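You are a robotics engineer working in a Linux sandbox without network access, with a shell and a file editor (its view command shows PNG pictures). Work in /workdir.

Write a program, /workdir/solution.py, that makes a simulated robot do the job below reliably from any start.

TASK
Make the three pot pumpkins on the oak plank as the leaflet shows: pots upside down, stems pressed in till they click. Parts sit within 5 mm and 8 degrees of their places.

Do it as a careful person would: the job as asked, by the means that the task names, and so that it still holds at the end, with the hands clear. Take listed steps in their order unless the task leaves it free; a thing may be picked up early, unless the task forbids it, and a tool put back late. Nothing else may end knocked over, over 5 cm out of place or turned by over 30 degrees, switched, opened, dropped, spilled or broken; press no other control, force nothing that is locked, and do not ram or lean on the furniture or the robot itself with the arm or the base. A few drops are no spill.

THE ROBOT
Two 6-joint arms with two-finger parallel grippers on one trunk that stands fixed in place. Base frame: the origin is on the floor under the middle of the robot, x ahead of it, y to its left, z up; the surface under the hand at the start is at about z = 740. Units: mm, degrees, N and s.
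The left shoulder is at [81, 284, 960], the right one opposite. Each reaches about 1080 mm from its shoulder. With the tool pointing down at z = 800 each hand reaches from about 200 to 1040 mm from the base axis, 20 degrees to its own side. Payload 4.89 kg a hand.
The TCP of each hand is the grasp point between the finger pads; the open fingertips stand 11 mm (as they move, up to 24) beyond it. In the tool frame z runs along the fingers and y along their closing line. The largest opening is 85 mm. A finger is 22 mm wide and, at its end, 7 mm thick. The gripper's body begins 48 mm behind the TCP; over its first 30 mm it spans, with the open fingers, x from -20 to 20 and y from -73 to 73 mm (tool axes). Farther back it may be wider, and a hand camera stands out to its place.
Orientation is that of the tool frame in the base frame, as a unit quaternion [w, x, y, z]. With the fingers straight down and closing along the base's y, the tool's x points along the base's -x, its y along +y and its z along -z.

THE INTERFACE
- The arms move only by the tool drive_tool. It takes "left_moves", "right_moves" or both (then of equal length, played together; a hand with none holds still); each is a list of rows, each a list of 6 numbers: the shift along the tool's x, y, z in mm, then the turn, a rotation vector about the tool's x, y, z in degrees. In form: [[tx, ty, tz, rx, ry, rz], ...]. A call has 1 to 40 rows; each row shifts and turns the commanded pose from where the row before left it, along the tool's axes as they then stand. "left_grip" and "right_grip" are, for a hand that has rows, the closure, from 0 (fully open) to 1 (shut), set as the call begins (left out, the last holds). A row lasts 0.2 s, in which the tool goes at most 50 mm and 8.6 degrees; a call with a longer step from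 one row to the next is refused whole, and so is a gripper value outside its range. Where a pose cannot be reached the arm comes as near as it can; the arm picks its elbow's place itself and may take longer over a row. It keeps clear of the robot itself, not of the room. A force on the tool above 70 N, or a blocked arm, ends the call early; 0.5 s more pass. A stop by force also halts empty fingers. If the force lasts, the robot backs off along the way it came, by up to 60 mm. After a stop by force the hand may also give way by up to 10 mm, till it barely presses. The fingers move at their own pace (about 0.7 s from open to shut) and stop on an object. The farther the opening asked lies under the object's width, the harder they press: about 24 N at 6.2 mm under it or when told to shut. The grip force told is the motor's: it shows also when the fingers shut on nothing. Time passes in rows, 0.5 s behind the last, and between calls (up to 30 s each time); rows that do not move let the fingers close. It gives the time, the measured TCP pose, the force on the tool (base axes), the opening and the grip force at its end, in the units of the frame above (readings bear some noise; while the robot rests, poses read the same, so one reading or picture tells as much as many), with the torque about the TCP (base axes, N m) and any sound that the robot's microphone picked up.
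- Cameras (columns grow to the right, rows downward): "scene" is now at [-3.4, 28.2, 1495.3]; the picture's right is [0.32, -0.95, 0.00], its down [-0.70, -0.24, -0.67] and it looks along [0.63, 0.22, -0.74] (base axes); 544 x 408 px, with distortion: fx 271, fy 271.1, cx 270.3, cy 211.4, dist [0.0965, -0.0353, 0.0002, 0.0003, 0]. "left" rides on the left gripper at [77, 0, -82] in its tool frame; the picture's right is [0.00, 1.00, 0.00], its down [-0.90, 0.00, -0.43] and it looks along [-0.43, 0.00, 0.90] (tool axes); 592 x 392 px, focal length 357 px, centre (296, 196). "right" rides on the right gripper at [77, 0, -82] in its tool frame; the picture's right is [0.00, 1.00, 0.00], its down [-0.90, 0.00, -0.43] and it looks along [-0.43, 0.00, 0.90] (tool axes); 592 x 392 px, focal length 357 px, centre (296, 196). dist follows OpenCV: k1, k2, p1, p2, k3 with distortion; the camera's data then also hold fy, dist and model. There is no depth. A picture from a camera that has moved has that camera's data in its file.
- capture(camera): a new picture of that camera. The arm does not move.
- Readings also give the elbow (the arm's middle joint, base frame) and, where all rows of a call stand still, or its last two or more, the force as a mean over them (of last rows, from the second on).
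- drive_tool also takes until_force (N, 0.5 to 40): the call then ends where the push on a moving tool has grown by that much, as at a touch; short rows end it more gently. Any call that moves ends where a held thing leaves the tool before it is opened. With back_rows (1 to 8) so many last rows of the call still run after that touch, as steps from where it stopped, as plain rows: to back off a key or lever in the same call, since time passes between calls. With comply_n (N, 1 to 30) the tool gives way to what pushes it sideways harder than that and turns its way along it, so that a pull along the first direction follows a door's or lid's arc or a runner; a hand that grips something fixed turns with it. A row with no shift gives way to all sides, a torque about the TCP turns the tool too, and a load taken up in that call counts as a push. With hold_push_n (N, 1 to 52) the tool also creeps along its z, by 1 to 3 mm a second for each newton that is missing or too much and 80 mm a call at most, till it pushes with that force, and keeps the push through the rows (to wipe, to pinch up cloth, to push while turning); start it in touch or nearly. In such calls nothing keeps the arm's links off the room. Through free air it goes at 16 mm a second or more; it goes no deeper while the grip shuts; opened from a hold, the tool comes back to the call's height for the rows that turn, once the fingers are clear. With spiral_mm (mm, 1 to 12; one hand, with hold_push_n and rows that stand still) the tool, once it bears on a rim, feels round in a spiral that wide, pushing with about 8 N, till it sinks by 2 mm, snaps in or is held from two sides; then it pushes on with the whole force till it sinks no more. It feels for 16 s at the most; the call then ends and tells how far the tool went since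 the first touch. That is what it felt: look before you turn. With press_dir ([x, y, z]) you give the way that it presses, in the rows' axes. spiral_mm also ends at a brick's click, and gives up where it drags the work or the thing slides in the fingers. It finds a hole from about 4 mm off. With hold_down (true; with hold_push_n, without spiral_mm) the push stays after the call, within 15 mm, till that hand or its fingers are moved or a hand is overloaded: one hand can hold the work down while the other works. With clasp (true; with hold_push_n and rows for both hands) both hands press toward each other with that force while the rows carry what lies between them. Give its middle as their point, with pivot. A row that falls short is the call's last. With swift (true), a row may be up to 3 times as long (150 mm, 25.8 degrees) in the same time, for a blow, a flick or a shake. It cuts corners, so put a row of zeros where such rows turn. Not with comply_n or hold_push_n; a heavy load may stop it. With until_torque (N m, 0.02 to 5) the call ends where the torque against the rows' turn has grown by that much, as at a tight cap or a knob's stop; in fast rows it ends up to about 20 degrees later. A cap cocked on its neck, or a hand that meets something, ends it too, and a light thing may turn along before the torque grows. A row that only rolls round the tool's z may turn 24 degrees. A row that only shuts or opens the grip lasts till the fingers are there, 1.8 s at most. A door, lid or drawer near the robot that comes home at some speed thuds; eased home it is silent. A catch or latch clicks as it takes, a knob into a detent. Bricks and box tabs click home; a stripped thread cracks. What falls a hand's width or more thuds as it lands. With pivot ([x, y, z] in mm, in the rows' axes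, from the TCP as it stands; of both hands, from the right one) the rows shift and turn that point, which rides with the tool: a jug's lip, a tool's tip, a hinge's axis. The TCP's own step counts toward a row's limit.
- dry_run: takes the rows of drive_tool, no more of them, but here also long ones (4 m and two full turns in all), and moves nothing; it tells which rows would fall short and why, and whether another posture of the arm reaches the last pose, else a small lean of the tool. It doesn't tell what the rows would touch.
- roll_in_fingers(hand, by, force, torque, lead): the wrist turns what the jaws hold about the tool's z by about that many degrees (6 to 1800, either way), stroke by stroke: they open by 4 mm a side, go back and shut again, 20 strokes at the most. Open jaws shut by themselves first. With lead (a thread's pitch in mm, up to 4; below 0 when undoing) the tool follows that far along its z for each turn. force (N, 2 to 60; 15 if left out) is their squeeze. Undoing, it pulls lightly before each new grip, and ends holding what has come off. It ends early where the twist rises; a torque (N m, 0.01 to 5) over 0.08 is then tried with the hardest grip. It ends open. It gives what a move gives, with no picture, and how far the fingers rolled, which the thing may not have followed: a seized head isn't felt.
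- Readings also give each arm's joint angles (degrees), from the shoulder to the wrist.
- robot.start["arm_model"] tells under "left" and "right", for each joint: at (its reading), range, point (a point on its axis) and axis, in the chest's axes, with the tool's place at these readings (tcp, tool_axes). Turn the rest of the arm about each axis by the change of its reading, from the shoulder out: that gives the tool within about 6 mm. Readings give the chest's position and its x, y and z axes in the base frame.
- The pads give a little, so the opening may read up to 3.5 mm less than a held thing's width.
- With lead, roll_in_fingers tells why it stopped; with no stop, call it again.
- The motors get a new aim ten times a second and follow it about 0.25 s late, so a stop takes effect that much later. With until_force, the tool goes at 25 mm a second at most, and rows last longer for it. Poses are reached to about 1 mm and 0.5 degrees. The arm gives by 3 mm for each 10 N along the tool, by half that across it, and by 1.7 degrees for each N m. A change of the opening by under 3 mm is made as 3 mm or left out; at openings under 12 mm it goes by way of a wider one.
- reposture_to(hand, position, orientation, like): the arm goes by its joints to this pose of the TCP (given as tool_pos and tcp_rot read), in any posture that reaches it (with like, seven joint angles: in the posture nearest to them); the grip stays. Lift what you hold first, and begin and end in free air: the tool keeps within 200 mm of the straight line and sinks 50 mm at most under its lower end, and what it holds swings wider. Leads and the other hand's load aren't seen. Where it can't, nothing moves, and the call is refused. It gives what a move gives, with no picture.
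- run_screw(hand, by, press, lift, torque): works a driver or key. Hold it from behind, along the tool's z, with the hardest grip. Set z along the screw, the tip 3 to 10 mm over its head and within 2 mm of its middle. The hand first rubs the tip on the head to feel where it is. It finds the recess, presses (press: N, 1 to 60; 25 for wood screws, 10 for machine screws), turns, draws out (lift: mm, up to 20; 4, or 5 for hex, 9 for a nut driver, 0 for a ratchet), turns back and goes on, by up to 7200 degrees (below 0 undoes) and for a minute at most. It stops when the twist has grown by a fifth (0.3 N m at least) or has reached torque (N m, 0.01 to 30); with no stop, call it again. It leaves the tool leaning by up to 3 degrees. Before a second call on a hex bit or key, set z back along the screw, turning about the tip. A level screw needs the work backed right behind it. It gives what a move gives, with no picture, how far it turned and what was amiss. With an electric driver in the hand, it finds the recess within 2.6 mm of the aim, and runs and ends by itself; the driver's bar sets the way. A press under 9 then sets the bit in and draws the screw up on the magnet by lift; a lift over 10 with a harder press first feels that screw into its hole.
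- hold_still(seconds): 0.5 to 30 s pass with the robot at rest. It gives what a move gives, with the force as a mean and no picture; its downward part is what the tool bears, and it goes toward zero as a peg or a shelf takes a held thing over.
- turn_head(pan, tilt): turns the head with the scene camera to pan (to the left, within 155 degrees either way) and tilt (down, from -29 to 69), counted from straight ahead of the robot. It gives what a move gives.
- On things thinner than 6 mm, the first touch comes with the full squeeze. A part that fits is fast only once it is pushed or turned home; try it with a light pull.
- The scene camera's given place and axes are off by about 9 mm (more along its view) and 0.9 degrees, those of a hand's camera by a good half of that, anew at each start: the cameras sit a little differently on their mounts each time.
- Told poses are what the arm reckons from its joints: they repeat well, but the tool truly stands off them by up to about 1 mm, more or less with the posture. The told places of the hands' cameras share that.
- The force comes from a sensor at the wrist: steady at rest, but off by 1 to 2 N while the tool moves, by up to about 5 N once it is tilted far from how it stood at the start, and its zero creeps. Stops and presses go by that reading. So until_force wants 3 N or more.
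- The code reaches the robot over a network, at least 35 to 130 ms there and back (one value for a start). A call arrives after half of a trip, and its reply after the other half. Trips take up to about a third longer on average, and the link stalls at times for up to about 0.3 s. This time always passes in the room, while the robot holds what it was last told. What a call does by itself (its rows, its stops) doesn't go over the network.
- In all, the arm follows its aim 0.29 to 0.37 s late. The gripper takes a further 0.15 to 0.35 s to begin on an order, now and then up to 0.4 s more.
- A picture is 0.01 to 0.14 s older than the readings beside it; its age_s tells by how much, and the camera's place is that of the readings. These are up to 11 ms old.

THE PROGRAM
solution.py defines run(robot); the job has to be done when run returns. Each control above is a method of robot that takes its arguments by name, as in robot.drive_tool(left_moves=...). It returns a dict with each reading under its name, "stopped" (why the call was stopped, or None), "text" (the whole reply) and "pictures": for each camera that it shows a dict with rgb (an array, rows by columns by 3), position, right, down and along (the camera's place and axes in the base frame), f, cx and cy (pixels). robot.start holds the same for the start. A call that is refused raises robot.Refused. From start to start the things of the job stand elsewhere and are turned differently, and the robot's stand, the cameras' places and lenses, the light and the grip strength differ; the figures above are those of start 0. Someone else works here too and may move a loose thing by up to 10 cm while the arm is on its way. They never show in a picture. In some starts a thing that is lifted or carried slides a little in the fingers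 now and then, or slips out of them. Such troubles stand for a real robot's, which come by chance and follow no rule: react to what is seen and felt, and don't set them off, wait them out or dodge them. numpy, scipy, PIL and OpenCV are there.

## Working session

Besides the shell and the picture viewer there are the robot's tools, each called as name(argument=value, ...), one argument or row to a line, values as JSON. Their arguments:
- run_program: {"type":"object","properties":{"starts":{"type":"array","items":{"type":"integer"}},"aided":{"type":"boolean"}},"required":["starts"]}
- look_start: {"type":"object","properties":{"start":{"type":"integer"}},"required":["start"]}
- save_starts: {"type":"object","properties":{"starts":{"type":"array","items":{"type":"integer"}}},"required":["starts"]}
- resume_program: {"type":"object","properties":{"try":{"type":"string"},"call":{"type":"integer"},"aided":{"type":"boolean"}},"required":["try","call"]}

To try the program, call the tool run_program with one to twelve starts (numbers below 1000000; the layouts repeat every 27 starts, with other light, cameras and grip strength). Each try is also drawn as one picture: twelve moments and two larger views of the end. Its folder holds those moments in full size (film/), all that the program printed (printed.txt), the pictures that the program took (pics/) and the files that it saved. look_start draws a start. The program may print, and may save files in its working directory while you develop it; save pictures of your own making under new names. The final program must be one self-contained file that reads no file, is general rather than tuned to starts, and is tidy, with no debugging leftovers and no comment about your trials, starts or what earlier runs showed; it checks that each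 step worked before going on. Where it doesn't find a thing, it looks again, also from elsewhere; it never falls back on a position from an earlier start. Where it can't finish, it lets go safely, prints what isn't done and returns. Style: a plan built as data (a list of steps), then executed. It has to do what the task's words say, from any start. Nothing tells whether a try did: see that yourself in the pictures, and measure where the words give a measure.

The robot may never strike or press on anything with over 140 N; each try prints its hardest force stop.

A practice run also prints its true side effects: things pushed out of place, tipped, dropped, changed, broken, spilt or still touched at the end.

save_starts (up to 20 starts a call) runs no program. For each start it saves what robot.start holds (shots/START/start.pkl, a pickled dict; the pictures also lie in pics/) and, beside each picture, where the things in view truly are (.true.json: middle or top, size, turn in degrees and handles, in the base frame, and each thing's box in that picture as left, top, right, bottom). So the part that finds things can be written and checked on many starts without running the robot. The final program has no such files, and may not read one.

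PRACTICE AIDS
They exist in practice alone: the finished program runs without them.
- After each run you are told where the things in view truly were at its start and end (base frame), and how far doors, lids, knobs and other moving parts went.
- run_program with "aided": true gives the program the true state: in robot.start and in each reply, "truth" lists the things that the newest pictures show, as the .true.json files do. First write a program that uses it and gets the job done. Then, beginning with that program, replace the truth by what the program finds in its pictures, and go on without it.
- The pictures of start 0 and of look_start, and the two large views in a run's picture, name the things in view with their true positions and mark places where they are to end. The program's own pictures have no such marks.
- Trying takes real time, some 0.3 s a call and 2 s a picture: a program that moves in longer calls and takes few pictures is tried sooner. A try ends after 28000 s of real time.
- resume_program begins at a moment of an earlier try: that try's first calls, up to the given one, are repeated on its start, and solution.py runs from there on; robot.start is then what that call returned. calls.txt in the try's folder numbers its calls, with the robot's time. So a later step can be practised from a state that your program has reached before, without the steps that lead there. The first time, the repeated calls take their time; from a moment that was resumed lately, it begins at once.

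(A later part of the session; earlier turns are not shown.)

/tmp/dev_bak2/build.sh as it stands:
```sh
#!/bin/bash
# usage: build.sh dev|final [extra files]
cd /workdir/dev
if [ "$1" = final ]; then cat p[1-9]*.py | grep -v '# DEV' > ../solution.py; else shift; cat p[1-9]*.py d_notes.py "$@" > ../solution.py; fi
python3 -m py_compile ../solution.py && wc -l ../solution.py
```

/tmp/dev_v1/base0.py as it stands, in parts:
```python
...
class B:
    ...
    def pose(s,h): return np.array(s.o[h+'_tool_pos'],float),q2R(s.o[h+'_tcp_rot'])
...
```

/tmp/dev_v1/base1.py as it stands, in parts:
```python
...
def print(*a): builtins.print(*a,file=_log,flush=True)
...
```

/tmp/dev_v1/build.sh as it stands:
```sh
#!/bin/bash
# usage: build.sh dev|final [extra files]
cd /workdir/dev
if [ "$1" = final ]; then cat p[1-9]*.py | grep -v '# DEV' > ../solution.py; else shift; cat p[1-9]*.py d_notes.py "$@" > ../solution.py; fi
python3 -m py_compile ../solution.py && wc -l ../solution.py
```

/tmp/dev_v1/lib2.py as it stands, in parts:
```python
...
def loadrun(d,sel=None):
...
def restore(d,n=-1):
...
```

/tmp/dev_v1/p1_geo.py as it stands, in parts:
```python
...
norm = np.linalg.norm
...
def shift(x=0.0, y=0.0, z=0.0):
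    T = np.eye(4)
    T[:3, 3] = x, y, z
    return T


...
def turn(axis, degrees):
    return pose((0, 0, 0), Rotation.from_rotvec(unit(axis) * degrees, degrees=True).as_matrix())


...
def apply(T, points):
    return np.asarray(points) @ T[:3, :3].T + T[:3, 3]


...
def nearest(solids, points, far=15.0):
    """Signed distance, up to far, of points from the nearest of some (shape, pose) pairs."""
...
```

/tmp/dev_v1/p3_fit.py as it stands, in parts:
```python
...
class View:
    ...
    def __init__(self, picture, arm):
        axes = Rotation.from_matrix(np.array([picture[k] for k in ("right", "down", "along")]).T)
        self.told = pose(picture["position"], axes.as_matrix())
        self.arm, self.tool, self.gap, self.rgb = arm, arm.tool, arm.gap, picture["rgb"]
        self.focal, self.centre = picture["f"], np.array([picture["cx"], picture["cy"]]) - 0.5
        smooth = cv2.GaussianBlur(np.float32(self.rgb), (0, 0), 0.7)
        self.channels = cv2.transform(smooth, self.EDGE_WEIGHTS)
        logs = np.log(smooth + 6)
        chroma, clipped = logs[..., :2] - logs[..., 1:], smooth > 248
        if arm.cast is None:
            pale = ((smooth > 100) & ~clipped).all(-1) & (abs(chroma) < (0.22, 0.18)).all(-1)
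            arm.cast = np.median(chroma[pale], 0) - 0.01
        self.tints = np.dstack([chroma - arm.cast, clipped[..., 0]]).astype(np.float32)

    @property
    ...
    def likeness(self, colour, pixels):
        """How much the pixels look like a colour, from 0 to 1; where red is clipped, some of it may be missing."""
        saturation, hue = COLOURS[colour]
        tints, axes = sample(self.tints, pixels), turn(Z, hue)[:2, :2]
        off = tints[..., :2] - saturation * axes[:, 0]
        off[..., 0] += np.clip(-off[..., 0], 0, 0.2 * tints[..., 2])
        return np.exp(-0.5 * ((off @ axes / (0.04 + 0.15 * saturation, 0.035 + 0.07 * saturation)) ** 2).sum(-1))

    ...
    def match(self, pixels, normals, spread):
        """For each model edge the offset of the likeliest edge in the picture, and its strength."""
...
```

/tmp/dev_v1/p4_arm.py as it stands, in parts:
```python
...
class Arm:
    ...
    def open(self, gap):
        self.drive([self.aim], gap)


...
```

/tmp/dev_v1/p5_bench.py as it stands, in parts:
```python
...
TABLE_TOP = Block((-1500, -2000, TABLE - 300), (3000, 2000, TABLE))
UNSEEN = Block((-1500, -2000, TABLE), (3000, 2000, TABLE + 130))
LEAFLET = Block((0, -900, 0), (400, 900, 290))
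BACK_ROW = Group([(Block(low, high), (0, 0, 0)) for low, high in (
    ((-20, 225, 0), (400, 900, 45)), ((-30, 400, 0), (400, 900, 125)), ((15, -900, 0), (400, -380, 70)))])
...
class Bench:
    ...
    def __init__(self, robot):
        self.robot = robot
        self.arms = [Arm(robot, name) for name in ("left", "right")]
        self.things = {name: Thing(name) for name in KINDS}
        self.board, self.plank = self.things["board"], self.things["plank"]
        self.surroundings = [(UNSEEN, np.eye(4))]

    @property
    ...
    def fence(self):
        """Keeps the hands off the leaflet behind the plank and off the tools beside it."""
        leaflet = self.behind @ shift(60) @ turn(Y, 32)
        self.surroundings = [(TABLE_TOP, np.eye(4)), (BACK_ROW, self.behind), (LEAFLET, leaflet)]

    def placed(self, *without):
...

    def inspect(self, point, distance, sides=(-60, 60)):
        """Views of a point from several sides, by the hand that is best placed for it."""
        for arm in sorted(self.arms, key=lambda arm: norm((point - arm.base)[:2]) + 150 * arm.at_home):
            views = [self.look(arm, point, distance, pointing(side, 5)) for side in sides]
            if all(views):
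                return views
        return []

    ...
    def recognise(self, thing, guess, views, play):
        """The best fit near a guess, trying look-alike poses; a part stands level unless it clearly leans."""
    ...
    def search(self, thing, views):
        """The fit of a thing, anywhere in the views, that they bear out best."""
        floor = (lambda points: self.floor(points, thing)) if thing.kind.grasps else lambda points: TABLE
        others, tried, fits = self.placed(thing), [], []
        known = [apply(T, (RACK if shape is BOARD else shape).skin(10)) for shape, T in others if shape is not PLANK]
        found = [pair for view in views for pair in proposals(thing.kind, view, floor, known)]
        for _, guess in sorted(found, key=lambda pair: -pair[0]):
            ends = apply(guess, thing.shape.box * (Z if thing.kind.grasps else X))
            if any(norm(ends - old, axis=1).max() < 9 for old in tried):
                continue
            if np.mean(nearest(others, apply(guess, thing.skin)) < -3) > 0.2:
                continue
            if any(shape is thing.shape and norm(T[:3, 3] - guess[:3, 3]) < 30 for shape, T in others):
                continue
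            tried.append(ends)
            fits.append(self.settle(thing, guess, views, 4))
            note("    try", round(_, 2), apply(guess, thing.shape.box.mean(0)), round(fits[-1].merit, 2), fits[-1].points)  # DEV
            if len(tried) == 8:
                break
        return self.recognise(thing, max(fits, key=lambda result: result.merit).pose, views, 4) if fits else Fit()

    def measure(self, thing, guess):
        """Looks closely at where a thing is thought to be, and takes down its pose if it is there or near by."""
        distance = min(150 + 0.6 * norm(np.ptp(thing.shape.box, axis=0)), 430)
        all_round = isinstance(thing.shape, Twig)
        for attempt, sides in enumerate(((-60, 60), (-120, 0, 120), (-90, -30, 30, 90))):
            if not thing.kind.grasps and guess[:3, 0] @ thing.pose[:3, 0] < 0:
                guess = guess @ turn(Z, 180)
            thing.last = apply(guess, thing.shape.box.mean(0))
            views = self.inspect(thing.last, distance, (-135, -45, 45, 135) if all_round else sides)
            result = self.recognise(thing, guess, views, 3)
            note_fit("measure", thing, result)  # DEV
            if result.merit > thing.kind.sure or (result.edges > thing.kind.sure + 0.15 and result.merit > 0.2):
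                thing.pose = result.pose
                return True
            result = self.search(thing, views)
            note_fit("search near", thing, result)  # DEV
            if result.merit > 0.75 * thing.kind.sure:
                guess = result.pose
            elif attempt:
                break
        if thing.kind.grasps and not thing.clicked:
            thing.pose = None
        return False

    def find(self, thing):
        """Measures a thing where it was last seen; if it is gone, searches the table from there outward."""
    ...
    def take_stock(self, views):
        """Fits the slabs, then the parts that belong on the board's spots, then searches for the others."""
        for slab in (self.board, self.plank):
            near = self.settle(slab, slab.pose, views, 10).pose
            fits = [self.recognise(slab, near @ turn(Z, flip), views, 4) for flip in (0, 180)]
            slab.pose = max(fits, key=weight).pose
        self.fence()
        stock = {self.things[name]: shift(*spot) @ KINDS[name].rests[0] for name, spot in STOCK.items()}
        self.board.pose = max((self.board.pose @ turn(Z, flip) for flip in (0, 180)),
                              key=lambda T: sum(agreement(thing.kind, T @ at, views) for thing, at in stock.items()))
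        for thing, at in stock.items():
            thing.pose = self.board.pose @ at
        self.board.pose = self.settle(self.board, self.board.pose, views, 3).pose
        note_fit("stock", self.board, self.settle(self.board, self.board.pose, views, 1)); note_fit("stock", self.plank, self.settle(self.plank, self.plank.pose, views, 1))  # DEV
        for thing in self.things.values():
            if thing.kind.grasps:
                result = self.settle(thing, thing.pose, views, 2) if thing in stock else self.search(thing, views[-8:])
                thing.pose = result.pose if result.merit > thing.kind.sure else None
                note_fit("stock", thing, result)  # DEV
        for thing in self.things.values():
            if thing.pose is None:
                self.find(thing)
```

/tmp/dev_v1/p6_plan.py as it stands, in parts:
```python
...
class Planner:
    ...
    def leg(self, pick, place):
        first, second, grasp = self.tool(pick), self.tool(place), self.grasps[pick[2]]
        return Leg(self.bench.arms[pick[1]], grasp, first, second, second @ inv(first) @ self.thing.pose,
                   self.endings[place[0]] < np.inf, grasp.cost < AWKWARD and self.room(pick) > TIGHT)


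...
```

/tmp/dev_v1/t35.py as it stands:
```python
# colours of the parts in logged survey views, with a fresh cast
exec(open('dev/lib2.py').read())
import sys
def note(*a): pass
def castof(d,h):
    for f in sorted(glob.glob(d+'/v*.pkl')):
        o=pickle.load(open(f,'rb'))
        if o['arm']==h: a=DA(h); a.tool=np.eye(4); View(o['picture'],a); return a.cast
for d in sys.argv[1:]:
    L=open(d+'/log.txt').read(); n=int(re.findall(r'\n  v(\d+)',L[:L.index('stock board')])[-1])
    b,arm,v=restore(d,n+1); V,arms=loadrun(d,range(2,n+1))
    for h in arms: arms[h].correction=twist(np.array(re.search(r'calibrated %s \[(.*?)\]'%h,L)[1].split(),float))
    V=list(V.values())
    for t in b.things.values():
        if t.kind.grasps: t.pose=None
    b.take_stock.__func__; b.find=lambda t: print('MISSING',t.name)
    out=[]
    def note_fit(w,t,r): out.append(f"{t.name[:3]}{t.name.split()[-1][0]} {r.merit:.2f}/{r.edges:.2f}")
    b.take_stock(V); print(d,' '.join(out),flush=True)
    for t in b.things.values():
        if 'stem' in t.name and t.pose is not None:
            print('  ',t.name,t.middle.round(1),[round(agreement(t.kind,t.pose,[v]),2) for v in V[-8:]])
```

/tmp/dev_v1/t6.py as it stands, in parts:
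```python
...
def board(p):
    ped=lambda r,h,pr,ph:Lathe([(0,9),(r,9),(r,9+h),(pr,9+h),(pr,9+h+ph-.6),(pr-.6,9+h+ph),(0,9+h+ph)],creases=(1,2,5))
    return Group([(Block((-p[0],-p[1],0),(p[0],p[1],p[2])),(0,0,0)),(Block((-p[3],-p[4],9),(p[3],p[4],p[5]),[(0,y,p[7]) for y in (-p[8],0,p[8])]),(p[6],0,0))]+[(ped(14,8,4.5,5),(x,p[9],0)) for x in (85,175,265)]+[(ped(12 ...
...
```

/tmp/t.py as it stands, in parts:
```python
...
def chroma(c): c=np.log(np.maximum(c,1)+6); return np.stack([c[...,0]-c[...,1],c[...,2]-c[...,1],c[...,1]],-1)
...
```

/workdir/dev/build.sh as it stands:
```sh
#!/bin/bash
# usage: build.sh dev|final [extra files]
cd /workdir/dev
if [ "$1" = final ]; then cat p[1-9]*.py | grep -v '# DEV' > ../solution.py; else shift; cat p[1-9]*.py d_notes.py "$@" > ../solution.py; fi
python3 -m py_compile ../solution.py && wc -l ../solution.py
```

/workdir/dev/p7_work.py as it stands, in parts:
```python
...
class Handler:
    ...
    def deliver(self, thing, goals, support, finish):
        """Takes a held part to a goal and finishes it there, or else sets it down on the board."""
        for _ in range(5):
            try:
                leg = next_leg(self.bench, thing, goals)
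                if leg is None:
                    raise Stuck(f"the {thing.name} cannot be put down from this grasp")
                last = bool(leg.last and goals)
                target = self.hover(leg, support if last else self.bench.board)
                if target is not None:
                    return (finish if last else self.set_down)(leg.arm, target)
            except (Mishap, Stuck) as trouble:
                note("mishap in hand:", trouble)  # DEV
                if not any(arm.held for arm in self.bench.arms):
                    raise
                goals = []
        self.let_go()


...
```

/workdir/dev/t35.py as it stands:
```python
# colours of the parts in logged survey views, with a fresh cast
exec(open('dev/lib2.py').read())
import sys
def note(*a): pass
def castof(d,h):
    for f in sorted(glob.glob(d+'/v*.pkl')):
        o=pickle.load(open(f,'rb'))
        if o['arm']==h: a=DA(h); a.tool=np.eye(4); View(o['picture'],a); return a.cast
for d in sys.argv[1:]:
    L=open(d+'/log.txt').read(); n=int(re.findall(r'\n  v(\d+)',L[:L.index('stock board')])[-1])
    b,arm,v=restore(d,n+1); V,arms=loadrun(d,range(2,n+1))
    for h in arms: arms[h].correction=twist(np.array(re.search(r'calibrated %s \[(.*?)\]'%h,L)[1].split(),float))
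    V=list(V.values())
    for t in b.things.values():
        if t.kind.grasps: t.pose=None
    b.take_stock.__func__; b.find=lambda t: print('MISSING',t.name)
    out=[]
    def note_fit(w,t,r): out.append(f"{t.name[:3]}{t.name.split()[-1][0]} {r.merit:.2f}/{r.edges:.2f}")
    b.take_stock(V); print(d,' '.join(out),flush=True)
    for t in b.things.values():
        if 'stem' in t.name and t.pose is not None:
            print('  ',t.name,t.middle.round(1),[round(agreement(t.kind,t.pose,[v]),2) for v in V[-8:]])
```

View /workdir/pics/a.png

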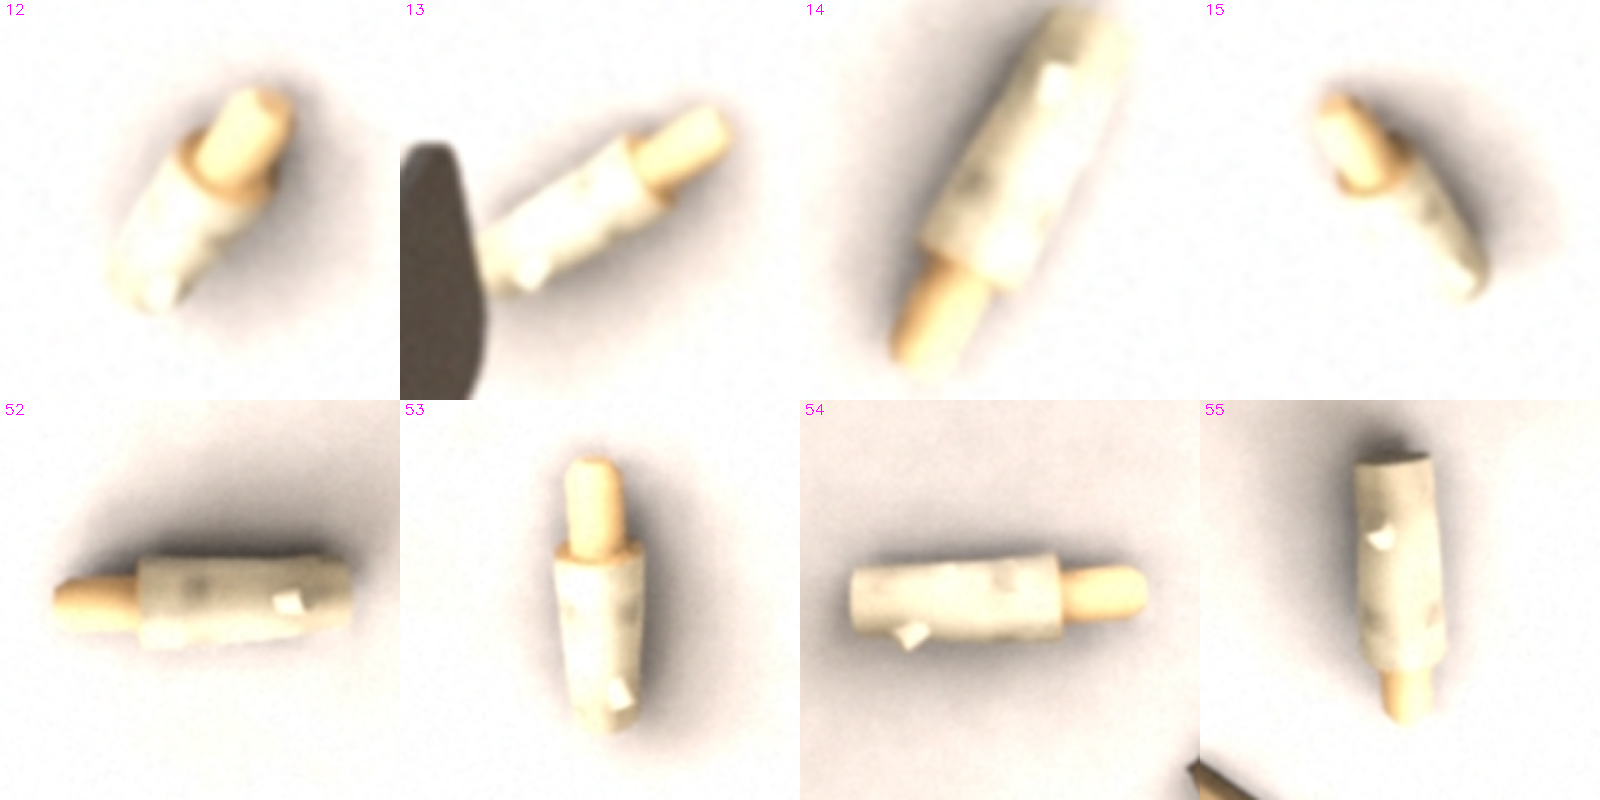

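```bash
cd /workdir && export OMP_NUM_THREADS=1 && (python3 dev/t35.py runs/025_start122 runs/019_start94 runs/019_start95 runs/025_start134 runs/025_start124 > /tmp/before.txt 2>&1 &) ; sleep 2; python3 - <<'E'
def sub(p,old,new):
    s=open(p).read(); assert s.count(old)==1,(p,old); open(p,'w').write(s.replace(old,new))
p='dev/p3_fit.py'
sub(p,'''        self.tints = np.dstack([chroma - arm.cast, clipped[..., 0]]).astype(np.float32)
''','''        chroma -= arm.cast
        missing = 0.25 * clipped[..., 0], np.clip(chroma[..., 1], 0, 0.2) * clipped[..., 1]
        self.tints = np.dstack([chroma, *missing]).astype(np.float32)
''')
sub(p,'''        """How much the pixels look like a colour, from 0 to 1; where red is clipped, some of it may be missing."""
''','''        """How much the pixels look like a colour, from 0 to 1; of a clipped red or green, some may be missing."""
''')
sub(p,'''        off[..., 0] += np.clip(-off[..., 0], 0, 0.2 * tints[..., 2])
''','''        off += np.clip(-off, 0, tints[..., 2:])
''')
p='dev/p5_bench.py'
sub(p,'''    def inspect(self, point, distance, sides=(-60, 60)):
        """Views of a point from several sides, by the hand that is best placed for it."""
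        for arm in sorted(self.arms, key=lambda arm: norm((point - arm.base)[:2]) + 150 * arm.at_home):
''','''    def inspect(self, point, distance, sides=(-60, 60), swap=False):
        """Views of a point from several sides, by the hand that is best placed for it or, with swap, the other."""
        for arm in sorted(self.arms, key=lambda arm: norm((point - arm.base)[:2]) + 150 * arm.at_home, reverse=swap):
''')
sub(p,'''(-135, -45, 45, 135) if all_round else sides)
''','''(-135, -45, 45, 135) if all_round else sides, swap=attempt == 2)
''')
sub(p,'''            if result.merit > 0.75 * thing.kind.sure:
                guess = result.pose
            elif attempt:
                break
''','''            if result.merit > 0.75 * thing.kind.sure:
                guess = result.pose
            elif attempt and seen.edges < thing.kind.sure:
                break
''')
s=open(p).read()
old=s[s.index("            result = self.recognise(thing, guess, views, 3)\n"):s.index("            result = self.search(thing, views)\n            note_fit(\"search near\"")]
sub(p,old,old.replace('result','seen'))
sub(p,'''            if np.mean(nearest(others, apply(guess, thing.skin)) < -3) > 0.2:
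''','''            if np.mean(nearest(others + self.surroundings[2:], apply(guess, thing.skin)) < -3) > 0.2:
''')
sub(p,'''                thing.pose = result.pose if result.merit > thing.kind.sure else None
''','''                thing.pose = result.pose if result.merit > 0.6 * thing.kind.sure else None
                if result.merit < thing.kind.sure:
                    unsure.append(thing)
''')
sub(p,'''        for thing in self.things.values():
            if thing.kind.grasps:
''','''        unsure = []
        for thing in self.things.values():
            if thing.kind.grasps:
''')
sub(p,'''        for thing in self.things.values():
            if thing.pose is None:
                self.find(thing)''','''        for thing in unsure:
            self.find(thing)''')
E
sleep 200; cat /tmp/before.txt; grep -h -E "^measure birch" runs/01[5-9]*/log.txt runs/02*/log.txt | awk '{split($4,a,"="); if (a[2]<0.38) print}' | cut -c1-150
```

```text
MISSING birch stem
runs/025_start122 boab 0.48/0.49 plap 0.49/0.53 larp 0.50/0.70 midp 0.52/0.70 litp 0.49/0.65 firc 0.49/0.50 secc 0.44/0.45 thic 0.49/0.50 grel 0.54/0.61 yell 0.51/0.60 redl 0.48/0.60 birs 0.22/0.42 cors 0.54/0.60 knos 0.52/0.65
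   cork stem [ 890.1 -150.7  751. ] [0.86, 0.92, 0.91, 0.74, 0.89, 0.73, 0.81, 0.8]
   knob stem [ 644.7 -217.8  752.2] [0.55, 0.0, 0.0, 0.77, 0.9, 0.41, 0.78, 0.34]
runs/019_start94 boab 0.57/0.59 plap 0.54/0.61 larp 0.46/0.73 midp 0.52/0.73 litp 0.51/0.71 firc 0.55/0.57 secc 0.54/0.55 thic 0.56/0.57 grel 0.59/0.67 yell 0.59/0.70 redl 0.53/0.68 birs 0.45/0.51 cors 0.62/0.66 knos 0.64/0.70
measure birch stem m=0.12 e=0.24 n=307 at [637.  245.6 758.5] tilt 82 yaw -73 ERR [-9.  -6.4  0.5] true tilt 91 yaw 124.0
measure birch stem m=0.08 e=0.58 n=435 at [997.2 177.1 863.2] tilt 0 yaw -90 ERR [0.2 0.1 0.2] true tilt 0 yaw -91.0
measure birch stem m=0.10 e=0.57 n=438 at [997.1 177.2 863.5] tilt 0 yaw -90 ERR [0.1 0.2 0.5] true tilt 0 yaw -91.0
measure birch stem m=0.00 e=0.00 n=0 at [1082.4  -28.9  751.2] tilt 94 yaw -69 ERR [  85.4 -205.9 -111.8] true tilt 0 yaw -91.0
measure birch stem m=0.00 e=0.00 n=0 at [1082.4  -28.9  751.2] tilt 94 yaw -69 ERR [  85.4 -205.9 -111.8] true tilt 0 yaw -91.0
measure birch stem m=0.00 e=0.00 n=0 at [1084.2  -37.5  749.1] tilt 92 yaw 100 ERR [  87.2 -214.5 -113.9] true tilt 0 yaw -91.0
measure birch stem m=0.00 e=0.00 n=0 at [1084.2  -37.5  749.1] tilt 92 yaw 100 ERR [  87.2 -214.5 -113.9] true tilt 0 yaw -91.0
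measure birch stem m=0.00 e=0.00 n=0 at [1141.2  186.8  752.1] tilt 76 yaw 150 ERR [ 144.2    9.8 -110.9] true tilt 0 yaw -91.0
measure birch stem m=0.00 e=0.00 n=0 at [1141.2  186.8  752.1] tilt 76 yaw 150 ERR [ 144.2    9.8 -110.9] true tilt 0 yaw -91.0
measure birch stem m=0.00 e=0.00 n=0 at [1059.1  211.3  750.6] tilt 78 yaw -136 ERR [  62.1   34.3 -112.4] true tilt 0 yaw -91.0
measure birch stem m=0.00 e=0.00 n=0 at [1059.1  211.3  750.6] tilt 78 yaw -136 ERR [  62.1   34.3 -112.4] true tilt 0 yaw -91.0
measure birch stem m=0.00 e=0.00 n=0 at [1047.8  -82.3  754.6] tilt 88 yaw -109 ERR [  50.8 -259.3 -108.4] true tilt 0 yaw -91.0
measure birch stem m=0.00 e=0.00 n=0 at [1047.8  -82.3  754.6] tilt 88 yaw -109 ERR [  50.8 -259.3 -108.4] true tilt 0 yaw -91.0
measure birch stem m=0.36 e=0.41 n=303 at [586.4 225.5 757.1] tilt 91 yaw 61 ERR [-3.6  1.5 -0.9] true tilt 93 yaw 60.0
measure birch stem m=0.33 e=0.37 n=315 at [585.2 280.1 757.3] tilt 89 yaw 40 ERR [-2.8  2.1 -0.7] true tilt 93 yaw 41.0
measure birch stem m=0.00 e=0.00 n=0 at [955.9 216.9 751. ] tilt 93 yaw -28 ERR [276.9 296.9 -28. ] true tilt 0 yaw -157.0
measure birch stem m=0.00 e=0.00 n=0 at [955.9 216.9 751. ] tilt 93 yaw -28 ERR [276.9 296.9 -28. ] true tilt 0 yaw -157.0
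measure birch stem m=0.00 e=0.00 n=0 at [949.9 247.2 753.1] tilt 101 yaw -62 ERR [270.9 327.2 -25.9] true tilt 0 yaw -157.0
measure birch stem m=0.00 e=0.00 n=0 at [949.9 247.2 753.1] tilt 101 yaw -62 ERR [270.9 327.2 -25.9] true tilt 0 yaw -157.0
measure birch stem m=0.06 e=0.18 n=576 at [674.8 -45.  761.5] tilt 76 yaw 10 ERR [ -4.2  35.  -17.5] true tilt 0 yaw -157.0
measure birch stem m=0.05 e=0.16 n=594 at [675.  -44.4 761.4] tilt 75 yaw 1 ERR [ -4.   35.6 -17.6] true tilt 0 yaw -157.0
measure birch stem m=0.12 e=0.25 n=628 at [ 863.7 -397.9  753.7] tilt 99 yaw -96 ERR [ 184.7 -317.9  -25.3] true tilt 0 yaw -157.0
measure birch stem m=0.08 e=0.16 n=653 at [ 846.3 -203.7  750.2] tilt 90 yaw -85 ERR [ 167.3 -123.7  -28.8] true tilt 0 yaw -157.0
measure birch stem m=0.00 e=0.00 n=0 at [1145.7  185.   760.1] tilt 128 yaw -91 ERR [466.7 265.  -18.9] true tilt 0 yaw -157.0
measure birch stem m=0.00 e=0.00 n=0 at [1145.7  185.   760.1] tilt 128 yaw -91 ERR [466.7 265.  -18.9] true tilt 0 yaw -157.0
measure birch stem m=0.00 e=0.00 n=0 at [940.9 238.  751.4] tilt 74 yaw -160 ERR [261.9 318.  -27.6] true tilt 0 yaw -157.0
measure birch stem m=0.00 e=0.00 n=0 at [940.9 238.  751.4] tilt 74 yaw -160 ERR [261.9 318.  -27.6] true tilt 0 yaw -157.0
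measure birch stem m=0.09 e=0.16 n=528 at [917.  223.3 756.2] tilt 96 yaw 18 ERR [238.  303.3 -22.8] true tilt 0 yaw -157.0
measure birch stem m=0.08 e=0.15 n=569 at [917.5 224.2 755. ] tilt 97 yaw -156 ERR [238.5 304.2 -24. ] true tilt 0 yaw -157.0
measure birch stem m=0.00 e=0.00 n=0 at [1210.1   54.1  750.1] tilt 81 yaw -61 ERR [531.1 134.1 -28.9] true tilt 0 yaw -157.0
measure birch stem m=0.00 e=0.00 n=0 at [1210.1   54.1  750.1] tilt 81 yaw -61 ERR [531.1 134.1 -28.9] true tilt 0 yaw -157.0
measure birch stem m=0.00 e=0.00 n=0 at [958.2 250.  750.6] tilt 90 yaw -31 ERR [279.2 330.  -28.4] true tilt 0 yaw -157.0
measure birch stem m=0.00 e=0.00 n=0 at [958.2 250.  750.6] tilt 90 yaw -31 ERR [279.2 330.  -28.4] true tilt 0 yaw -157.0
measure birch stem m=0.05 e=0.18 n=666 at [914.1 228.9 761.1] tilt 119 yaw 57 ERR [235.1 308.9 -17.9] true tilt 0 yaw -157.0
measure birch stem m=0.05 e=0.18 n=672 at [913.2 228.  761.2] tilt 117 yaw 66 ERR [234.2 308.  -17.8] true tilt 0 yaw -157.0
measure birch stem m=0.00 e=0.00 n=0 at [940.8 245.2 752.2] tilt 73 yaw -79 ERR [261.8 325.2 -26.8] true tilt 0 yaw -157.0
measure birch stem m=0.00 e=0.00 n=0 at [940.8 245.2 752.2] tilt 73 yaw -79 ERR [261.8 325.2 -26.8] true tilt 0 yaw -157.0
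measure birch stem m=0.15 e=0.22 n=585 at [678.8 -81.4 770.6] tilt 100 yaw -134 ERR [-0.2 -1.4 -8.4] true tilt 0 yaw -157.0
measure birch stem m=0.13 e=0.20 n=648 at [681.3 -81.9 771.7] tilt 92 yaw 60 ERR [ 2.3 -1.9 -7.3] true tilt 0 yaw -157.0
measure birch stem m=0.08 e=0.19 n=570 at [669.3 -55.1 762.8] tilt 106 yaw -8 ERR [ -9.7  24.9 -16.2] true tilt 0 yaw -157.0
measure birch stem m=0.08 e=0.19 n=573 at [669.5 -55.7 763.3] tilt 108 yaw -9 ERR [ -9.5  24.3 -15.7] true tilt 0 yaw -157.0
measure birch stem m=0.00 e=0.00 n=0 at [1134.2  215.9  749.7] tilt 95 yaw -65
measure birch stem m=0.00 e=0.00 n=0 at [1134.2  215.9  749.7] tilt 95 yaw -65
measure birch stem m=0.00 e=0.00 n=0 at [1121.7  338.8  752.1] tilt 100 yaw -89
measure birch stem m=0.00 e=0.00 n=0 at [1121.7  338.8  752.1] tilt 100 yaw -89
measure birch stem m=0.02 e=0.21 n=634 at [ 693.7 -166.3  748. ] tilt 85 yaw -172
measure birch stem m=0.02 e=0.22 n=641 at [ 690.3 -165.4  747.7] tilt 93 yaw -112
measure birch stem m=0.01 e=0.16 n=588 at [948.2 340.1 776.3] tilt 93 yaw -130
measure birch stem m=0.00 e=0.00 n=0 at [1172.8  297.9  753.8] tilt 100 yaw 106
measure birch stem m=0.15 e=0.22 n=466 at [1008.1  395.1  750.2] tilt 94 yaw -67
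measure birch stem m=0.26 e=0.35 n=496 at [1044.2  361.   777.7] tilt 0 yaw 94
measure birch stem m=0.03 e=0.34 n=578 at [ 693.3 -170.6  749.5] tilt 92 yaw 78
measure birch stem m=0.03 e=0.31 n=649 at [ 693.2 -170.9  750.1] tilt 90 yaw 76
measure birch stem m=0.02 e=0.26 n=659 at [967.7 897.5 757.3] tilt 138 yaw 26
measure birch stem m=0.02 e=0.24 n=661 at [962.9 898.8 757. ] tilt 130 yaw 37
measure birch stem m=0.13 e=0.20 n=644 at [776.5 -98.3 781.3] tilt 94 yaw 82
measure birch stem m=0.12 e=0.21 n=645 at [779.7 -98.6 780.8] tilt 93 yaw 83
measure birch stem m=0.00 e=0.00 n=0 at [1109.1  238.3  755.8] tilt 99 yaw -86
measure birch stem m=0.00 e=0.00 n=0 at [1109.1  238.3  755.8] tilt 99 yaw -86
measure birch stem m=0.16 e=0.21 n=477 at [1014.5  101.7  758. ] tilt 68 yaw -59
measure birch stem m=0.15 e=0.21 n=473 at [1014.8  102.4  757.4] tilt 72 yaw -30
measure birch stem m=0.00 e=0.00 n=0 at [1106.5  126.   749.3] tilt 85 yaw -85
measure birch stem m=0.00 e=0.00 n=0 at [1106.5  126.   749.3] tilt 85 yaw -85
measure birch stem m=0.04 e=0.18 n=656 at [1043.   225.8  754.6] tilt 112 yaw 58
measure birch stem m=0.05 e=0.19 n=639 at [1042.6  224.9  753.8] tilt 114 yaw -71
measure birch stem m=0.32 e=0.46 n=627 at [ 876.8 -292.5  749. ] tilt 87 yaw -123
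measure birch stem m=0.34 e=0.46 n=628 at [ 876.8 -292.5  749.2] tilt 87 yaw -123
```

```bash
cd /workdir && export OMP_NUM_THREADS=1 && python3 - <<'E'
def sub(p,old,new):
    s=open(p).read(); assert s.count(old)==1,(p,old); open(p,'w').write(s.replace(old,new))
p='dev/p5_bench.py'
sub(p,'''        self.surroundings = [(UNSEEN, np.eye(4))]
''','''        self.surroundings, self.leaflet = [(UNSEEN, np.eye(4))], []
''')
sub(p,'''        leaflet = self.behind @ shift(60) @ turn(Y, 32)
        self.surroundings = [(TABLE_TOP, np.eye(4)), (BACK_ROW, self.behind), (LEAFLET, leaflet)]
''','''        self.leaflet = [(LEAFLET, self.behind @ shift(60) @ turn(Y, 32))]
        self.surroundings = [(TABLE_TOP, np.eye(4)), (BACK_ROW, self.behind), *self.leaflet]
''')
sub(p,'others + self.surroundings[2:]','others + self.leaflet')
p='dev/p7_work.py'
sub(p,'''        """Takes a held part to a goal and finishes it there, or else sets it down on the board."""
''','''        """Takes a held part to a goal and finishes it there, or else sets it down on the board.

        The first goal is where the part comes to rest; from the others it drops there.
        """
''')
sub(p,'''                if target is not None:
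                    return (finish if last else self.set_down)(leg.arm, target)
''','''                if target is not None:
                    (finish if last else self.set_down)(leg.arm, target)
                    if last:
                        thing.pose[2, 3] = goals[0][0][2, 3]
                    return
''')
E
dev/build.sh dev; sed -n '/def measure/,/def survey/p' dev/p5_bench.py; cat /tmp/before.txt; (python3 dev/t35.py runs/025_start122 runs/019_start94 runs/025_start134 > /tmp/a1.txt 2>&1 & python3 dev/t35.py runs/019_start95 runs/025_start124 runs/025_start115 > /tmp/a2.txt 2>&1; wait); cat /tmp/a1.txt /tmp/a2.txt
```

```text
1864 ../solution.py
    def measure(self, thing, guess):
        """Looks closely at where a thing is thought to be, and takes down its pose if it is there or near by."""
        distance = min(150 + 0.6 * norm(np.ptp(thing.shape.box, axis=0)), 430)
        all_round = isinstance(thing.shape, Twig)
        for attempt, sides in enumerate(((-60, 60), (-120, 0, 120), (-90, -30, 30, 90))):
            if not thing.kind.grasps and guess[:3, 0] @ thing.pose[:3, 0] < 0:
                guess = guess @ turn(Z, 180)
            thing.last = apply(guess, thing.shape.box.mean(0))
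            views = self.inspect(thing.last, distance, (-135, -45, 45, 135) if all_round else sides, swap=attempt == 2)
            seen = self.recognise(thing, guess, views, 3)
            note_fit("measure", thing, seen)  # DEV
            if seen.merit > thing.kind.sure or (seen.edges > thing.kind.sure + 0.15 and seen.merit > 0.2):
                thing.pose = seen.pose
                return True
            result = self.search(thing, views)
            note_fit("search near", thing, result)  # DEV
            if result.merit > 0.75 * thing.kind.sure:
                guess = result.pose
            elif attempt and seen.edges < thing.kind.sure:
                break
        if thing.kind.grasps and not thing.clicked:
            thing.pose = None
        return False

    def find(self, thing):
        """Measures a thing where it was last seen; if it is gone, searches the table from there outward."""
        if thing.pose is not None and self.measure(thing, thing.pose):
            return
        if thing.clicked:
            raise Stuck(f"the {thing.name} was not seen on its pot")
        last = self.board.middle if thing.last is None else thing.last
        spots = [self.board.spot((x, y, 0))[:3, 3] for x in (-330, -110, 110, 330, 520) for y in (-40, 170)]
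        for spot in [last * (1, 1, 0) + TABLE * Z] + sorted(spots, key=lambda spot: norm(spot - last)):
            result = self.search(thing, self.inspect(spot, 350))
            note_fit("search", thing, result)  # DEV
            if result.merit > 0.75 * thing.kind.sure and self.measure(thing, result.pose):
                return
        raise Stuck(f"the {thing.name} was not found")

    def survey(self):
MISSING birch stem
runs/025_start122 boab 0.48/0.49 plap 0.49/0.53 larp 0.50/0.70 midp 0.52/0.70 litp 0.49/0.65 firc 0.49/0.50 secc 0.44/0.45 thic 0.49/0.50 grel 0.54/0.61 yell 0.51/0.60 redl 0.48/0.60 birs 0.22/0.42 cors 0.54/0.60 knos 0.52/0.65
   cork stem [ 890.1 -150.7  751. ] [0.86, 0.92, 0.91, 0.74, 0.89, 0.73, 0.81, 0.8]
   knob stem [ 644.7 -217.8  752.2] [0.55, 0.0, 0.0, 0.77, 0.9, 0.41, 0.78, 0.34]
runs/019_start94 boab 0.57/0.59 plap 0.54/0.61 larp 0.46/0.73 midp 0.52/0.73 litp 0.51/0.71 firc 0.55/0.57 secc 0.54/0.55 thic 0.56/0.57 grel 0.59/0.67 yell 0.59/0.70 redl 0.53/0.68 birs 0.45/0.51 cors 0.62/0.66 knos 0.64/0.70
runs/025_start122 boab 0.48/0.49 plap 0.49/0.53 larp 0.50/0.70 midp 0.52/0.70 litp 0.50/0.65 firc 0.49/0.50 secc 0.44/0.45 thic 0.49/0.50 grel 0.54/0.61 yell 0.54/0.60 redl 0.48/0.60 birs 0.32/0.42 cors 0.58/0.60 knos 0.52/0.65
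   birch stem [ 876.9 -292.2  750.4] [0.58, 0.0, 0.51, 0.48, 0.79, 0.61, 0.0, 0.0]
   cork stem [ 890.1 -150.7  751. ] [0.97, 0.92, 0.96, 0.96, 0.92, 0.94, 0.95, 0.97]
   knob stem [ 644.7 -217.8  752.2] [0.55, 0.0, 0.0, 0.77, 0.9, 0.41, 0.78, 0.34]
runs/019_start94 boab 0.57/0.59 plap 0.54/0.61 larp 0.46/0.73 midp 0.52/0.73 litp 0.51/0.71 firc 0.55/0.57 secc 0.54/0.55 thic 0.56/0.57 grel 0.59/0.67 yell 0.60/0.70 redl 0.53/0.68 birs 0.46/0.52 cors 0.62/0.66 knos 0.64/0.70
   birch stem [ 688.8 -169.9  750.5] [0.81, 0.0, 0.75, 0.79, 0.69, 0.84, 0.76, 0.0]
   cork stem [ 888.5 -144.4  751. ] [0.91, 0.0, 0.92, 0.91, 0.88, 0.91, 0.81, 0.0]
   knob stem [ 870.4 -104.7  755.7] [0.0, 0.0, 0.85, 0.88, 0.84, 0.81, 0.8, 0.0]
runs/025_start134 boab 0.52/0.54 plap 0.55/0.60 larp 0.54/0.72 midp 0.52/0.72 litp 0.54/0.71 firc 0.52/0.53 secc 0.52/0.53 thic 0.52/0.53 grel 0.56/0.64 yell 0.63/0.71 redl 0.53/0.71 birs 0.37/0.45 cors 0.52/0.58 knos 0.57/0.64
   birch stem [ 705.9 -100.4  750.4] [0.96, 0.0, 0.0, 0.67, 0.6, 0.86, 0.55, 0.76]
   cork stem [ 827.5 -251.3  750.6] [0.85, 0.0, 0.8, 0.84, 0.84, 0.79, 0.86, 0.71]
   knob stem [ 908.1 -233.1  752.3] [0.8, 0.0, 0.79, 0.81, 0.75, 0.85, 0.76, 0.0]
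runs/019_start95 boab 0.51/0.53 plap 0.49/0.54 larp 0.52/0.73 midp 0.55/0.73 litp 0.51/0.69 firc 0.50/0.51 secc 0.46/0.47 thic 0.52/0.53 grel 0.52/0.59 yell 0.49/0.55 redl 0.47/0.59 birs 0.44/0.57 cors 0.68/0.71 knos 0.57/0.72
   birch stem [ 874.7 -291.9  750.1] [0.57, 0.0, 0.47, 0.66, 0.77, 0.58, 0.0, 0.0]
   cork stem [ 887.8 -151.5  750.7] [0.93, 0.73, 0.91, 0.94, 0.9, 0.94, 0.93, 0.97]
   knob stem [ 643.3 -218.2  752.2] [0.0, 0.0, 0.0, 0.72, 0.0, 0.37, 0.8, 0.52]
runs/025_start124 boab 0.53/0.54 plap 0.50/0.53 larp 0.49/0.71 midp 0.52/0.72 litp 0.49/0.63 firc 0.52/0.53 secc 0.51/0.52 thic 0.54/0.55 grel 0.51/0.58 yell 0.56/0.63 redl 0.53/0.69 birs 0.38/0.44 cors 0.57/0.62 knos 0.50/0.66
   birch stem [ 679.6 -316.9  750.9] [0.75, 0.0, 0.75, 0.78, 0.73, 0.76, 0.74, 0.93]
   cork stem [ 612.  -358.6  750.6] [0.74, 0.0, 0.82, 0.83, 0.85, 0.82, 0.99, 0.83]
   knob stem [ 629.3 -281.8  761.5] [0.71, 0.0, 0.38, 0.57, 0.78, 0.51, 0.54, 0.54]
runs/025_start115 boab 0.56/0.58 plap 0.58/0.61 larp 0.56/0.73 midp 0.55/0.74 litp 0.57/0.72 firc 0.54/0.55 secc 0.54/0.55 thic 0.55/0.56 grel 0.60/0.68 yell 0.68/0.76 redl 0.58/0.76 birs 0.37/0.44 cors 0.51/0.58 knos 0.56/0.67
   birch stem [ 835.1 -176.4  750.6] [0.74, 0.0, 0.65, 0.73, 0.78, 0.76, 0.77, 0.93]
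   cork stem [ 678.9 -153.4  758.1] [0.86, 0.0, 0.0, 0.91, 0.7, 0.74, 0.83, 0.65]
   knob stem [894.3 -69.4 752.2] [0.83, 0.67, 0.71, 0.47, 0.63, 0.82, 0.0, 0.87]
```

```bash
cd /workdir && export OMP_NUM_THREADS=1 && cat > dev/t43.py <<'E'
exec(open('dev/lib2.py').read())
import sys
def note(*a): pass
d=sys.argv[1]; name=sys.argv[2]
L=open(d+'/log.txt').read().split('\n'); vs=[]; cur=[]
for l in L:
    m=re.match(r'  v(\d+) ',l)
    if m: cur.append(int(m[1]))
    m=re.match(r'(search|measure|stock|confirm|hold|first) (?!near)(.*?) m=(\S+) e=(\S+)',l)
    if m:
        if m[2]==name and m[1] in('search','measure') and cur:
            b,arm,v=restore(d,cur[-1]); V=list(loadrun(d,cur)[0].values()); t=b.things[name]
            r=b.search(t,V)
            print(m[1],cur,V[0].arm.name,m[3],m[4],'->',round(r.merit,2),round(r.edges,2),None if r.pose is None else apply(r.pose,t.shape.box.mean(0)).round(),flush=True)
        cur=[]
    if l.startswith('STEP'): break
E
(python3 dev/t43.py runs/025_start122 'birch stem' > /tmp/a1.txt 2>&1 & python3 dev/t43.py runs/019_start94 'birch stem' > /tmp/a2.txt 2>&1; wait); cat /tmp/a1.txt; echo; cat /tmp/a2.txt
```

```text
search [18, 19] left 0.16 0.28 -> 0.18 0.37 [976. -93. 752.]
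search [20, 21] left 0.31 0.41 -> 0.26 0.37 [994. 136. 769.]
search [22, 23] left 0.25 0.32 -> 0.22 0.34 [996. 234. 769.]
measure [24, 25, 26, 27] left 0.16 0.21 -> 0.07 0.15 [971. -16. 771.]
measure [28, 29, 30, 31] left 0.15 0.21 -> 0.06 0.15 [975. -15. 772.]
search [32, 33] left 0.23 0.37 -> 0.16 0.35 [989. 246. 768.]
search [34, 35] left 0.18 0.25 -> 0.13 0.46 [799. 540. 758.]
search [36, 37] right 0.11 0.17 -> 0.36 0.42 [ 877. -292.  750.]
search [38, 39] left 0.13 0.33 -> 0.31 0.44 [1004.  296.  754.]
search [40, 41] left 0.24 0.41 -> 0.25 0.33 [990. 237. 771.]
measure [42, 43, 44, 45] left 0.04 0.18 -> 0.07 0.18 [954. 251. 778.]
measure [46, 47, 48, 49] left 0.05 0.19 -> 0.1 0.16 [985. 253. 788.]
search [50, 51] left 0.40 0.55 -> 0.4 0.55 [ 875. -291.  750.]
measure [52, 53, 54, 55] right 0.32 0.46 -> 0.42 0.46 [ 877. -292.  750.]

search [25, 26] left 0.30 0.45 -> 0.24 0.39 [982. 351. 772.]
search [27, 28] left 0.30 0.44 -> 0.33 0.37 [979. 352. 778.]
search [29, 30] left 0.42 0.46 -> 0.42 0.46 [ 692. -164.  749.]
measure [31, 32, 33, 34] right 0.02 0.21 -> 0.12 0.23 [ 805. -112.  781.]
measure [35, 36, 37, 38] right 0.02 0.22 -> 0.16 0.28 [ 816. -113.  765.]
search [39, 40] right 0.23 0.41 -> 0.17 0.24 [929. 246. 775.]
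measure [41, 42, 43, 44] left 0.01 0.16 -> 0.17 0.24 [918. 174. 768.]
search [45, 46] left 0.23 0.31 -> 0.07 0.45 [816. 643. 760.]
search [47, 48] left 0.34 0.41 -> 0.22 0.41 [996. 406. 753.]
measure [49, 50, 51, 52] left 0.15 0.22 -> 0.1 0.19 [898. 381. 768.]
measure [53, 54, 55, 56] left 0.26 0.35 -> 0.02 0.21 [940. 357. 782.]
search [57, 58] left 0.41 0.47 -> 0.4 0.46 [ 690. -169.  751.]
measure [59, 60, 61, 62] right 0.03 0.34 -> 0.21 0.32 [681. -69. 772.]
measure [63, 64, 65, 66] right 0.03 0.31 -> 0.14 0.34 [ 804. -119.  780.]
search [67, 68] left 0.25 0.37 -> 0.25 0.33 [1014.  385.  771.]
measure [69, 70, 71, 72] left 0.02 0.26 -> 0.2 0.3 [1022.  974.  741.]
measure [73, 74, 75, 76] left 0.02 0.24 -> 0.22 0.35 [1018.  982.  744.]
search [77, 78] left 0.23 0.39 -> 0.2 0.38 [ 877. -115.  754.]
search [79, 80] right 0.23 0.39 -> 0.23 0.39 [ 840. -106.  765.]
search [81, 82] right 0.29 0.34 -> 0.29 0.34 [ 780. -102.  781.]
measure [83, 84, 85, 86] right 0.13 0.20 -> 0.21 0.43 [ 888. -147.  752.]
measure [87, 88, 89, 90] right 0.12 0.21 -> 0.2 0.42 [ 887. -147.  753.]
```

```bash
cd /workdir && python3 - <<'E'
import re,glob,collections
import numpy as np
st=collections.defaultdict(list)
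for d in sorted(glob.glob('runs/025_*')+glob.glob('runs/019_*')):
    L=open(d+'/log.txt').read().split('\n'); s=d.split('start')[1]
    if s=='94': continue
    for i,l in enumerate(L):
        m=re.match(r'(measure|confirm|hold|hold wide|stock|first) (\w+(?: \w+)?) m=(\S+) e=(\S+) n=(\d+)',l)
        if m and int(m[5])>=25:
            k=m[2].split()[-1] if 'stem' not in m[2] else m[2].split()[0]
            st[m[1],k].append((float(m[3] if m[1] in('measure','stock','first') else m[4]),s))
        m=re.match(r'lowered (\w+ \w+) (\S+) (.*)',l)
        if m:
            st['lowered',m[1].split()[-1]].append((-float(m[2]),s))
            if m[3].replace(' ','')!='[0.0.0.]': print(s,l)
        if l.startswith('pressed') and 'False' in l: print(s,l)
        if 'stopped' in l and 'as much as was asked' not in l and 'left the tool' not in l: print(s,l[:260])
        m=re.match(r'pressed (\w+) stem \w+ \[(.*)\] (\S+)',l)
        if m: st['force',m[1]].append((-round(float(m[2].split()[2]),1),s))
for k in sorted(st): v=sorted(st[k]); print(k,len(v),'med',v[len(v)//2][0],' '.join(f'{a}@{b}' for a,b in v[:6]))
E
```

```text
('confirm', 'birch') 47 med 0.59 0.43@90 0.45@115 0.47@88 0.48@112 0.5@122 0.51@124
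('confirm', 'board') 90 med 0.6 0.43@95 0.45@136 0.46@134 0.46@96 0.48@136 0.48@97
('confirm', 'collar') 72 med 0.56 0.45@92 0.46@114 0.47@116 0.47@90 0.47@91 0.48@116
('confirm', 'cork') 33 med 0.68 0.04@90 0.59@111 0.59@92 0.6@136 0.61@93 0.62@98
('confirm', 'knob') 27 med 0.74 0.6@97 0.61@89 0.66@116 0.66@134 0.67@114 0.69@136
('confirm', 'leaf') 92 med 0.77 0.64@136 0.64@96 0.66@90 0.67@134 0.68@114 0.68@122
('confirm', 'plank') 61 med 0.55 0.41@95 0.43@115 0.44@114 0.44@90 0.46@113 0.48@89
('confirm', 'pot') 327 med 0.65 0.1@88 0.11@114 0.11@89 0.12@115 0.13@91 0.14@124
('first', 'board') 23 med 0.36 0.27@114 0.3@98 0.31@111 0.34@112 0.34@124 0.35@116
('first', 'plank') 23 med 0.45 0.34@122 0.37@113 0.37@96 0.38@114 0.39@123 0.41@90
('force', 'birch') 23 med -16.5 -17.7@119 -17.5@116 -17.5@88 -17.3@114 -17.3@95 -17.0@96
('force', 'cork') 22 med -16.7 -20.0@124 -18.4@114 -18.2@97 -18.0@122 -17.8@93 -17.1@89
('force', 'knob') 23 med -16.3 -21.1@124 -19.5@114 -19.4@90 -19.0@122 -18.3@91 -17.9@88
('hold', 'birch') 92 med 0.66 0.47@136 0.56@114 0.57@115 0.57@119 0.57@122 0.57@136
('hold', 'collar') 146 med 0.51 0.21@93 0.42@114 0.43@123 0.43@136 0.43@92 0.43@96
('hold', 'cork') 62 med 0.71 0.5@134 0.51@92 0.52@122 0.53@122 0.54@134 0.55@116
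('hold', 'knob') 57 med 0.77 0.35@87 0.55@136 0.65@114 0.68@115 0.68@87 0.69@115
('hold', 'leaf') 189 med 0.69 0.33@112 0.35@113 0.35@87 0.56@122 0.56@124 0.56@90
('hold', 'pot') 288 med 0.67 0.27@113 0.37@134 0.51@123 0.51@90 0.53@111 0.53@111
('hold wide', 'birch') 1 med 0.63 0.63@136
('hold wide', 'collar') 1 med 0.29 0.29@93
('hold wide', 'cork') 1 med 0.66 0.66@92
('hold wide', 'knob') 2 med 0.69 0.63@136 0.69@87
('hold wide', 'leaf') 3 med 0.67 0.65@87 0.67@112 0.67@113
('hold wide', 'pot') 3 med 0.64 0.57@90 0.64@113 0.65@134
('lowered', 'collar') 71 med -0.5 -3.2@122 -3.0@96 -2.5@95 -2.4@123 -2.3@113 -1.9@123
('lowered', 'leaf') 91 med -0.3 -3.9@134 -2.0@96 -1.2@92 -1.2@96 -1.1@113 -1.1@114
('lowered', 'pot') 142 med -1.2 -4.2@113 -3.9@123 -3.6@111 -3.6@90 -3.6@95 -3.6@97
('lowered', 'stem') 103 med -2.2 -4.0@95 -3.7@96 -3.6@113 -3.6@89 -3.6@97 -3.5@93
('measure', 'birch') 79 med 0.55 0.04@122 0.05@122 0.15@122 0.16@122 0.32@122 0.34@122
('measure', 'collar') 142 med 0.57 0.3@113 0.41@96 0.49@136 0.5@123 0.5@136 0.5@136
('measure', 'cork') 84 med 0.58 0.0@90 0.11@96 0.12@96 0.13@96 0.14@96 0.15@96
('measure', 'knob') 52 med 0.56 0.4@134 0.45@116 0.46@115 0.46@89 0.47@97 0.49@88
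('measure', 'leaf') 176 med 0.6 0.46@88 0.46@96 0.48@122 0.48@136 0.48@96 0.49@116
('measure', 'plank') 70 med 0.58 0.52@122 0.52@136 0.52@136 0.52@136 0.53@114 0.53@119
('measure', 'pot') 446 med 0.55 0.01@114 0.03@88 0.04@89 0.07@115 0.07@91 0.08@124
('stock', 'birch') 23 med 0.43 0.22@122 0.34@95 0.38@115 0.38@134 0.39@124 0.4@88
('stock', 'board') 23 med 0.55 0.47@122 0.48@136 0.52@95 0.53@116 0.53@134 0.53@89
('stock', 'collar') 69 med 0.53 0.41@136 0.43@122 0.44@136 0.46@136 0.47@95 0.48@116
('stock', 'cork') 23 med 0.6 0.54@115 0.55@122 0.55@136 0.55@88 0.56@134 0.58@119
('stock', 'knob') 23 med 0.59 0.49@97 0.51@124 0.52@122 0.53@136 0.55@112 0.57@114
('stock', 'leaf') 69 med 0.56 0.46@95 0.46@95 0.47@136 0.48@116 0.48@122 0.49@122
('stock', 'plank') 23 med 0.53 0.46@116 0.46@136 0.48@122 0.49@92 0.5@124 0.5@95
('stock', 'pot') 69 med 0.51 0.4@88 0.43@91 0.46@90 0.47@88 0.47@98 0.48@112
```

```bash
cd /workdir && dev/build.sh dev && OMP_NUM_THREADS=1 python3 dev/ideal.py runs/019_start90
```

```text
1864 ../solution.py
The three pumpkins are made.
9 55 s sim 436.0 lpL lpL mpL mpL lpL lpL fcL scL tcL glL ylL rlL bsR (24,K,t60,c0.5) bsL (38,K,t0,c0.0) csR (23,K,t60,c0.4) ksR (21,K,t60,c0.0)
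```

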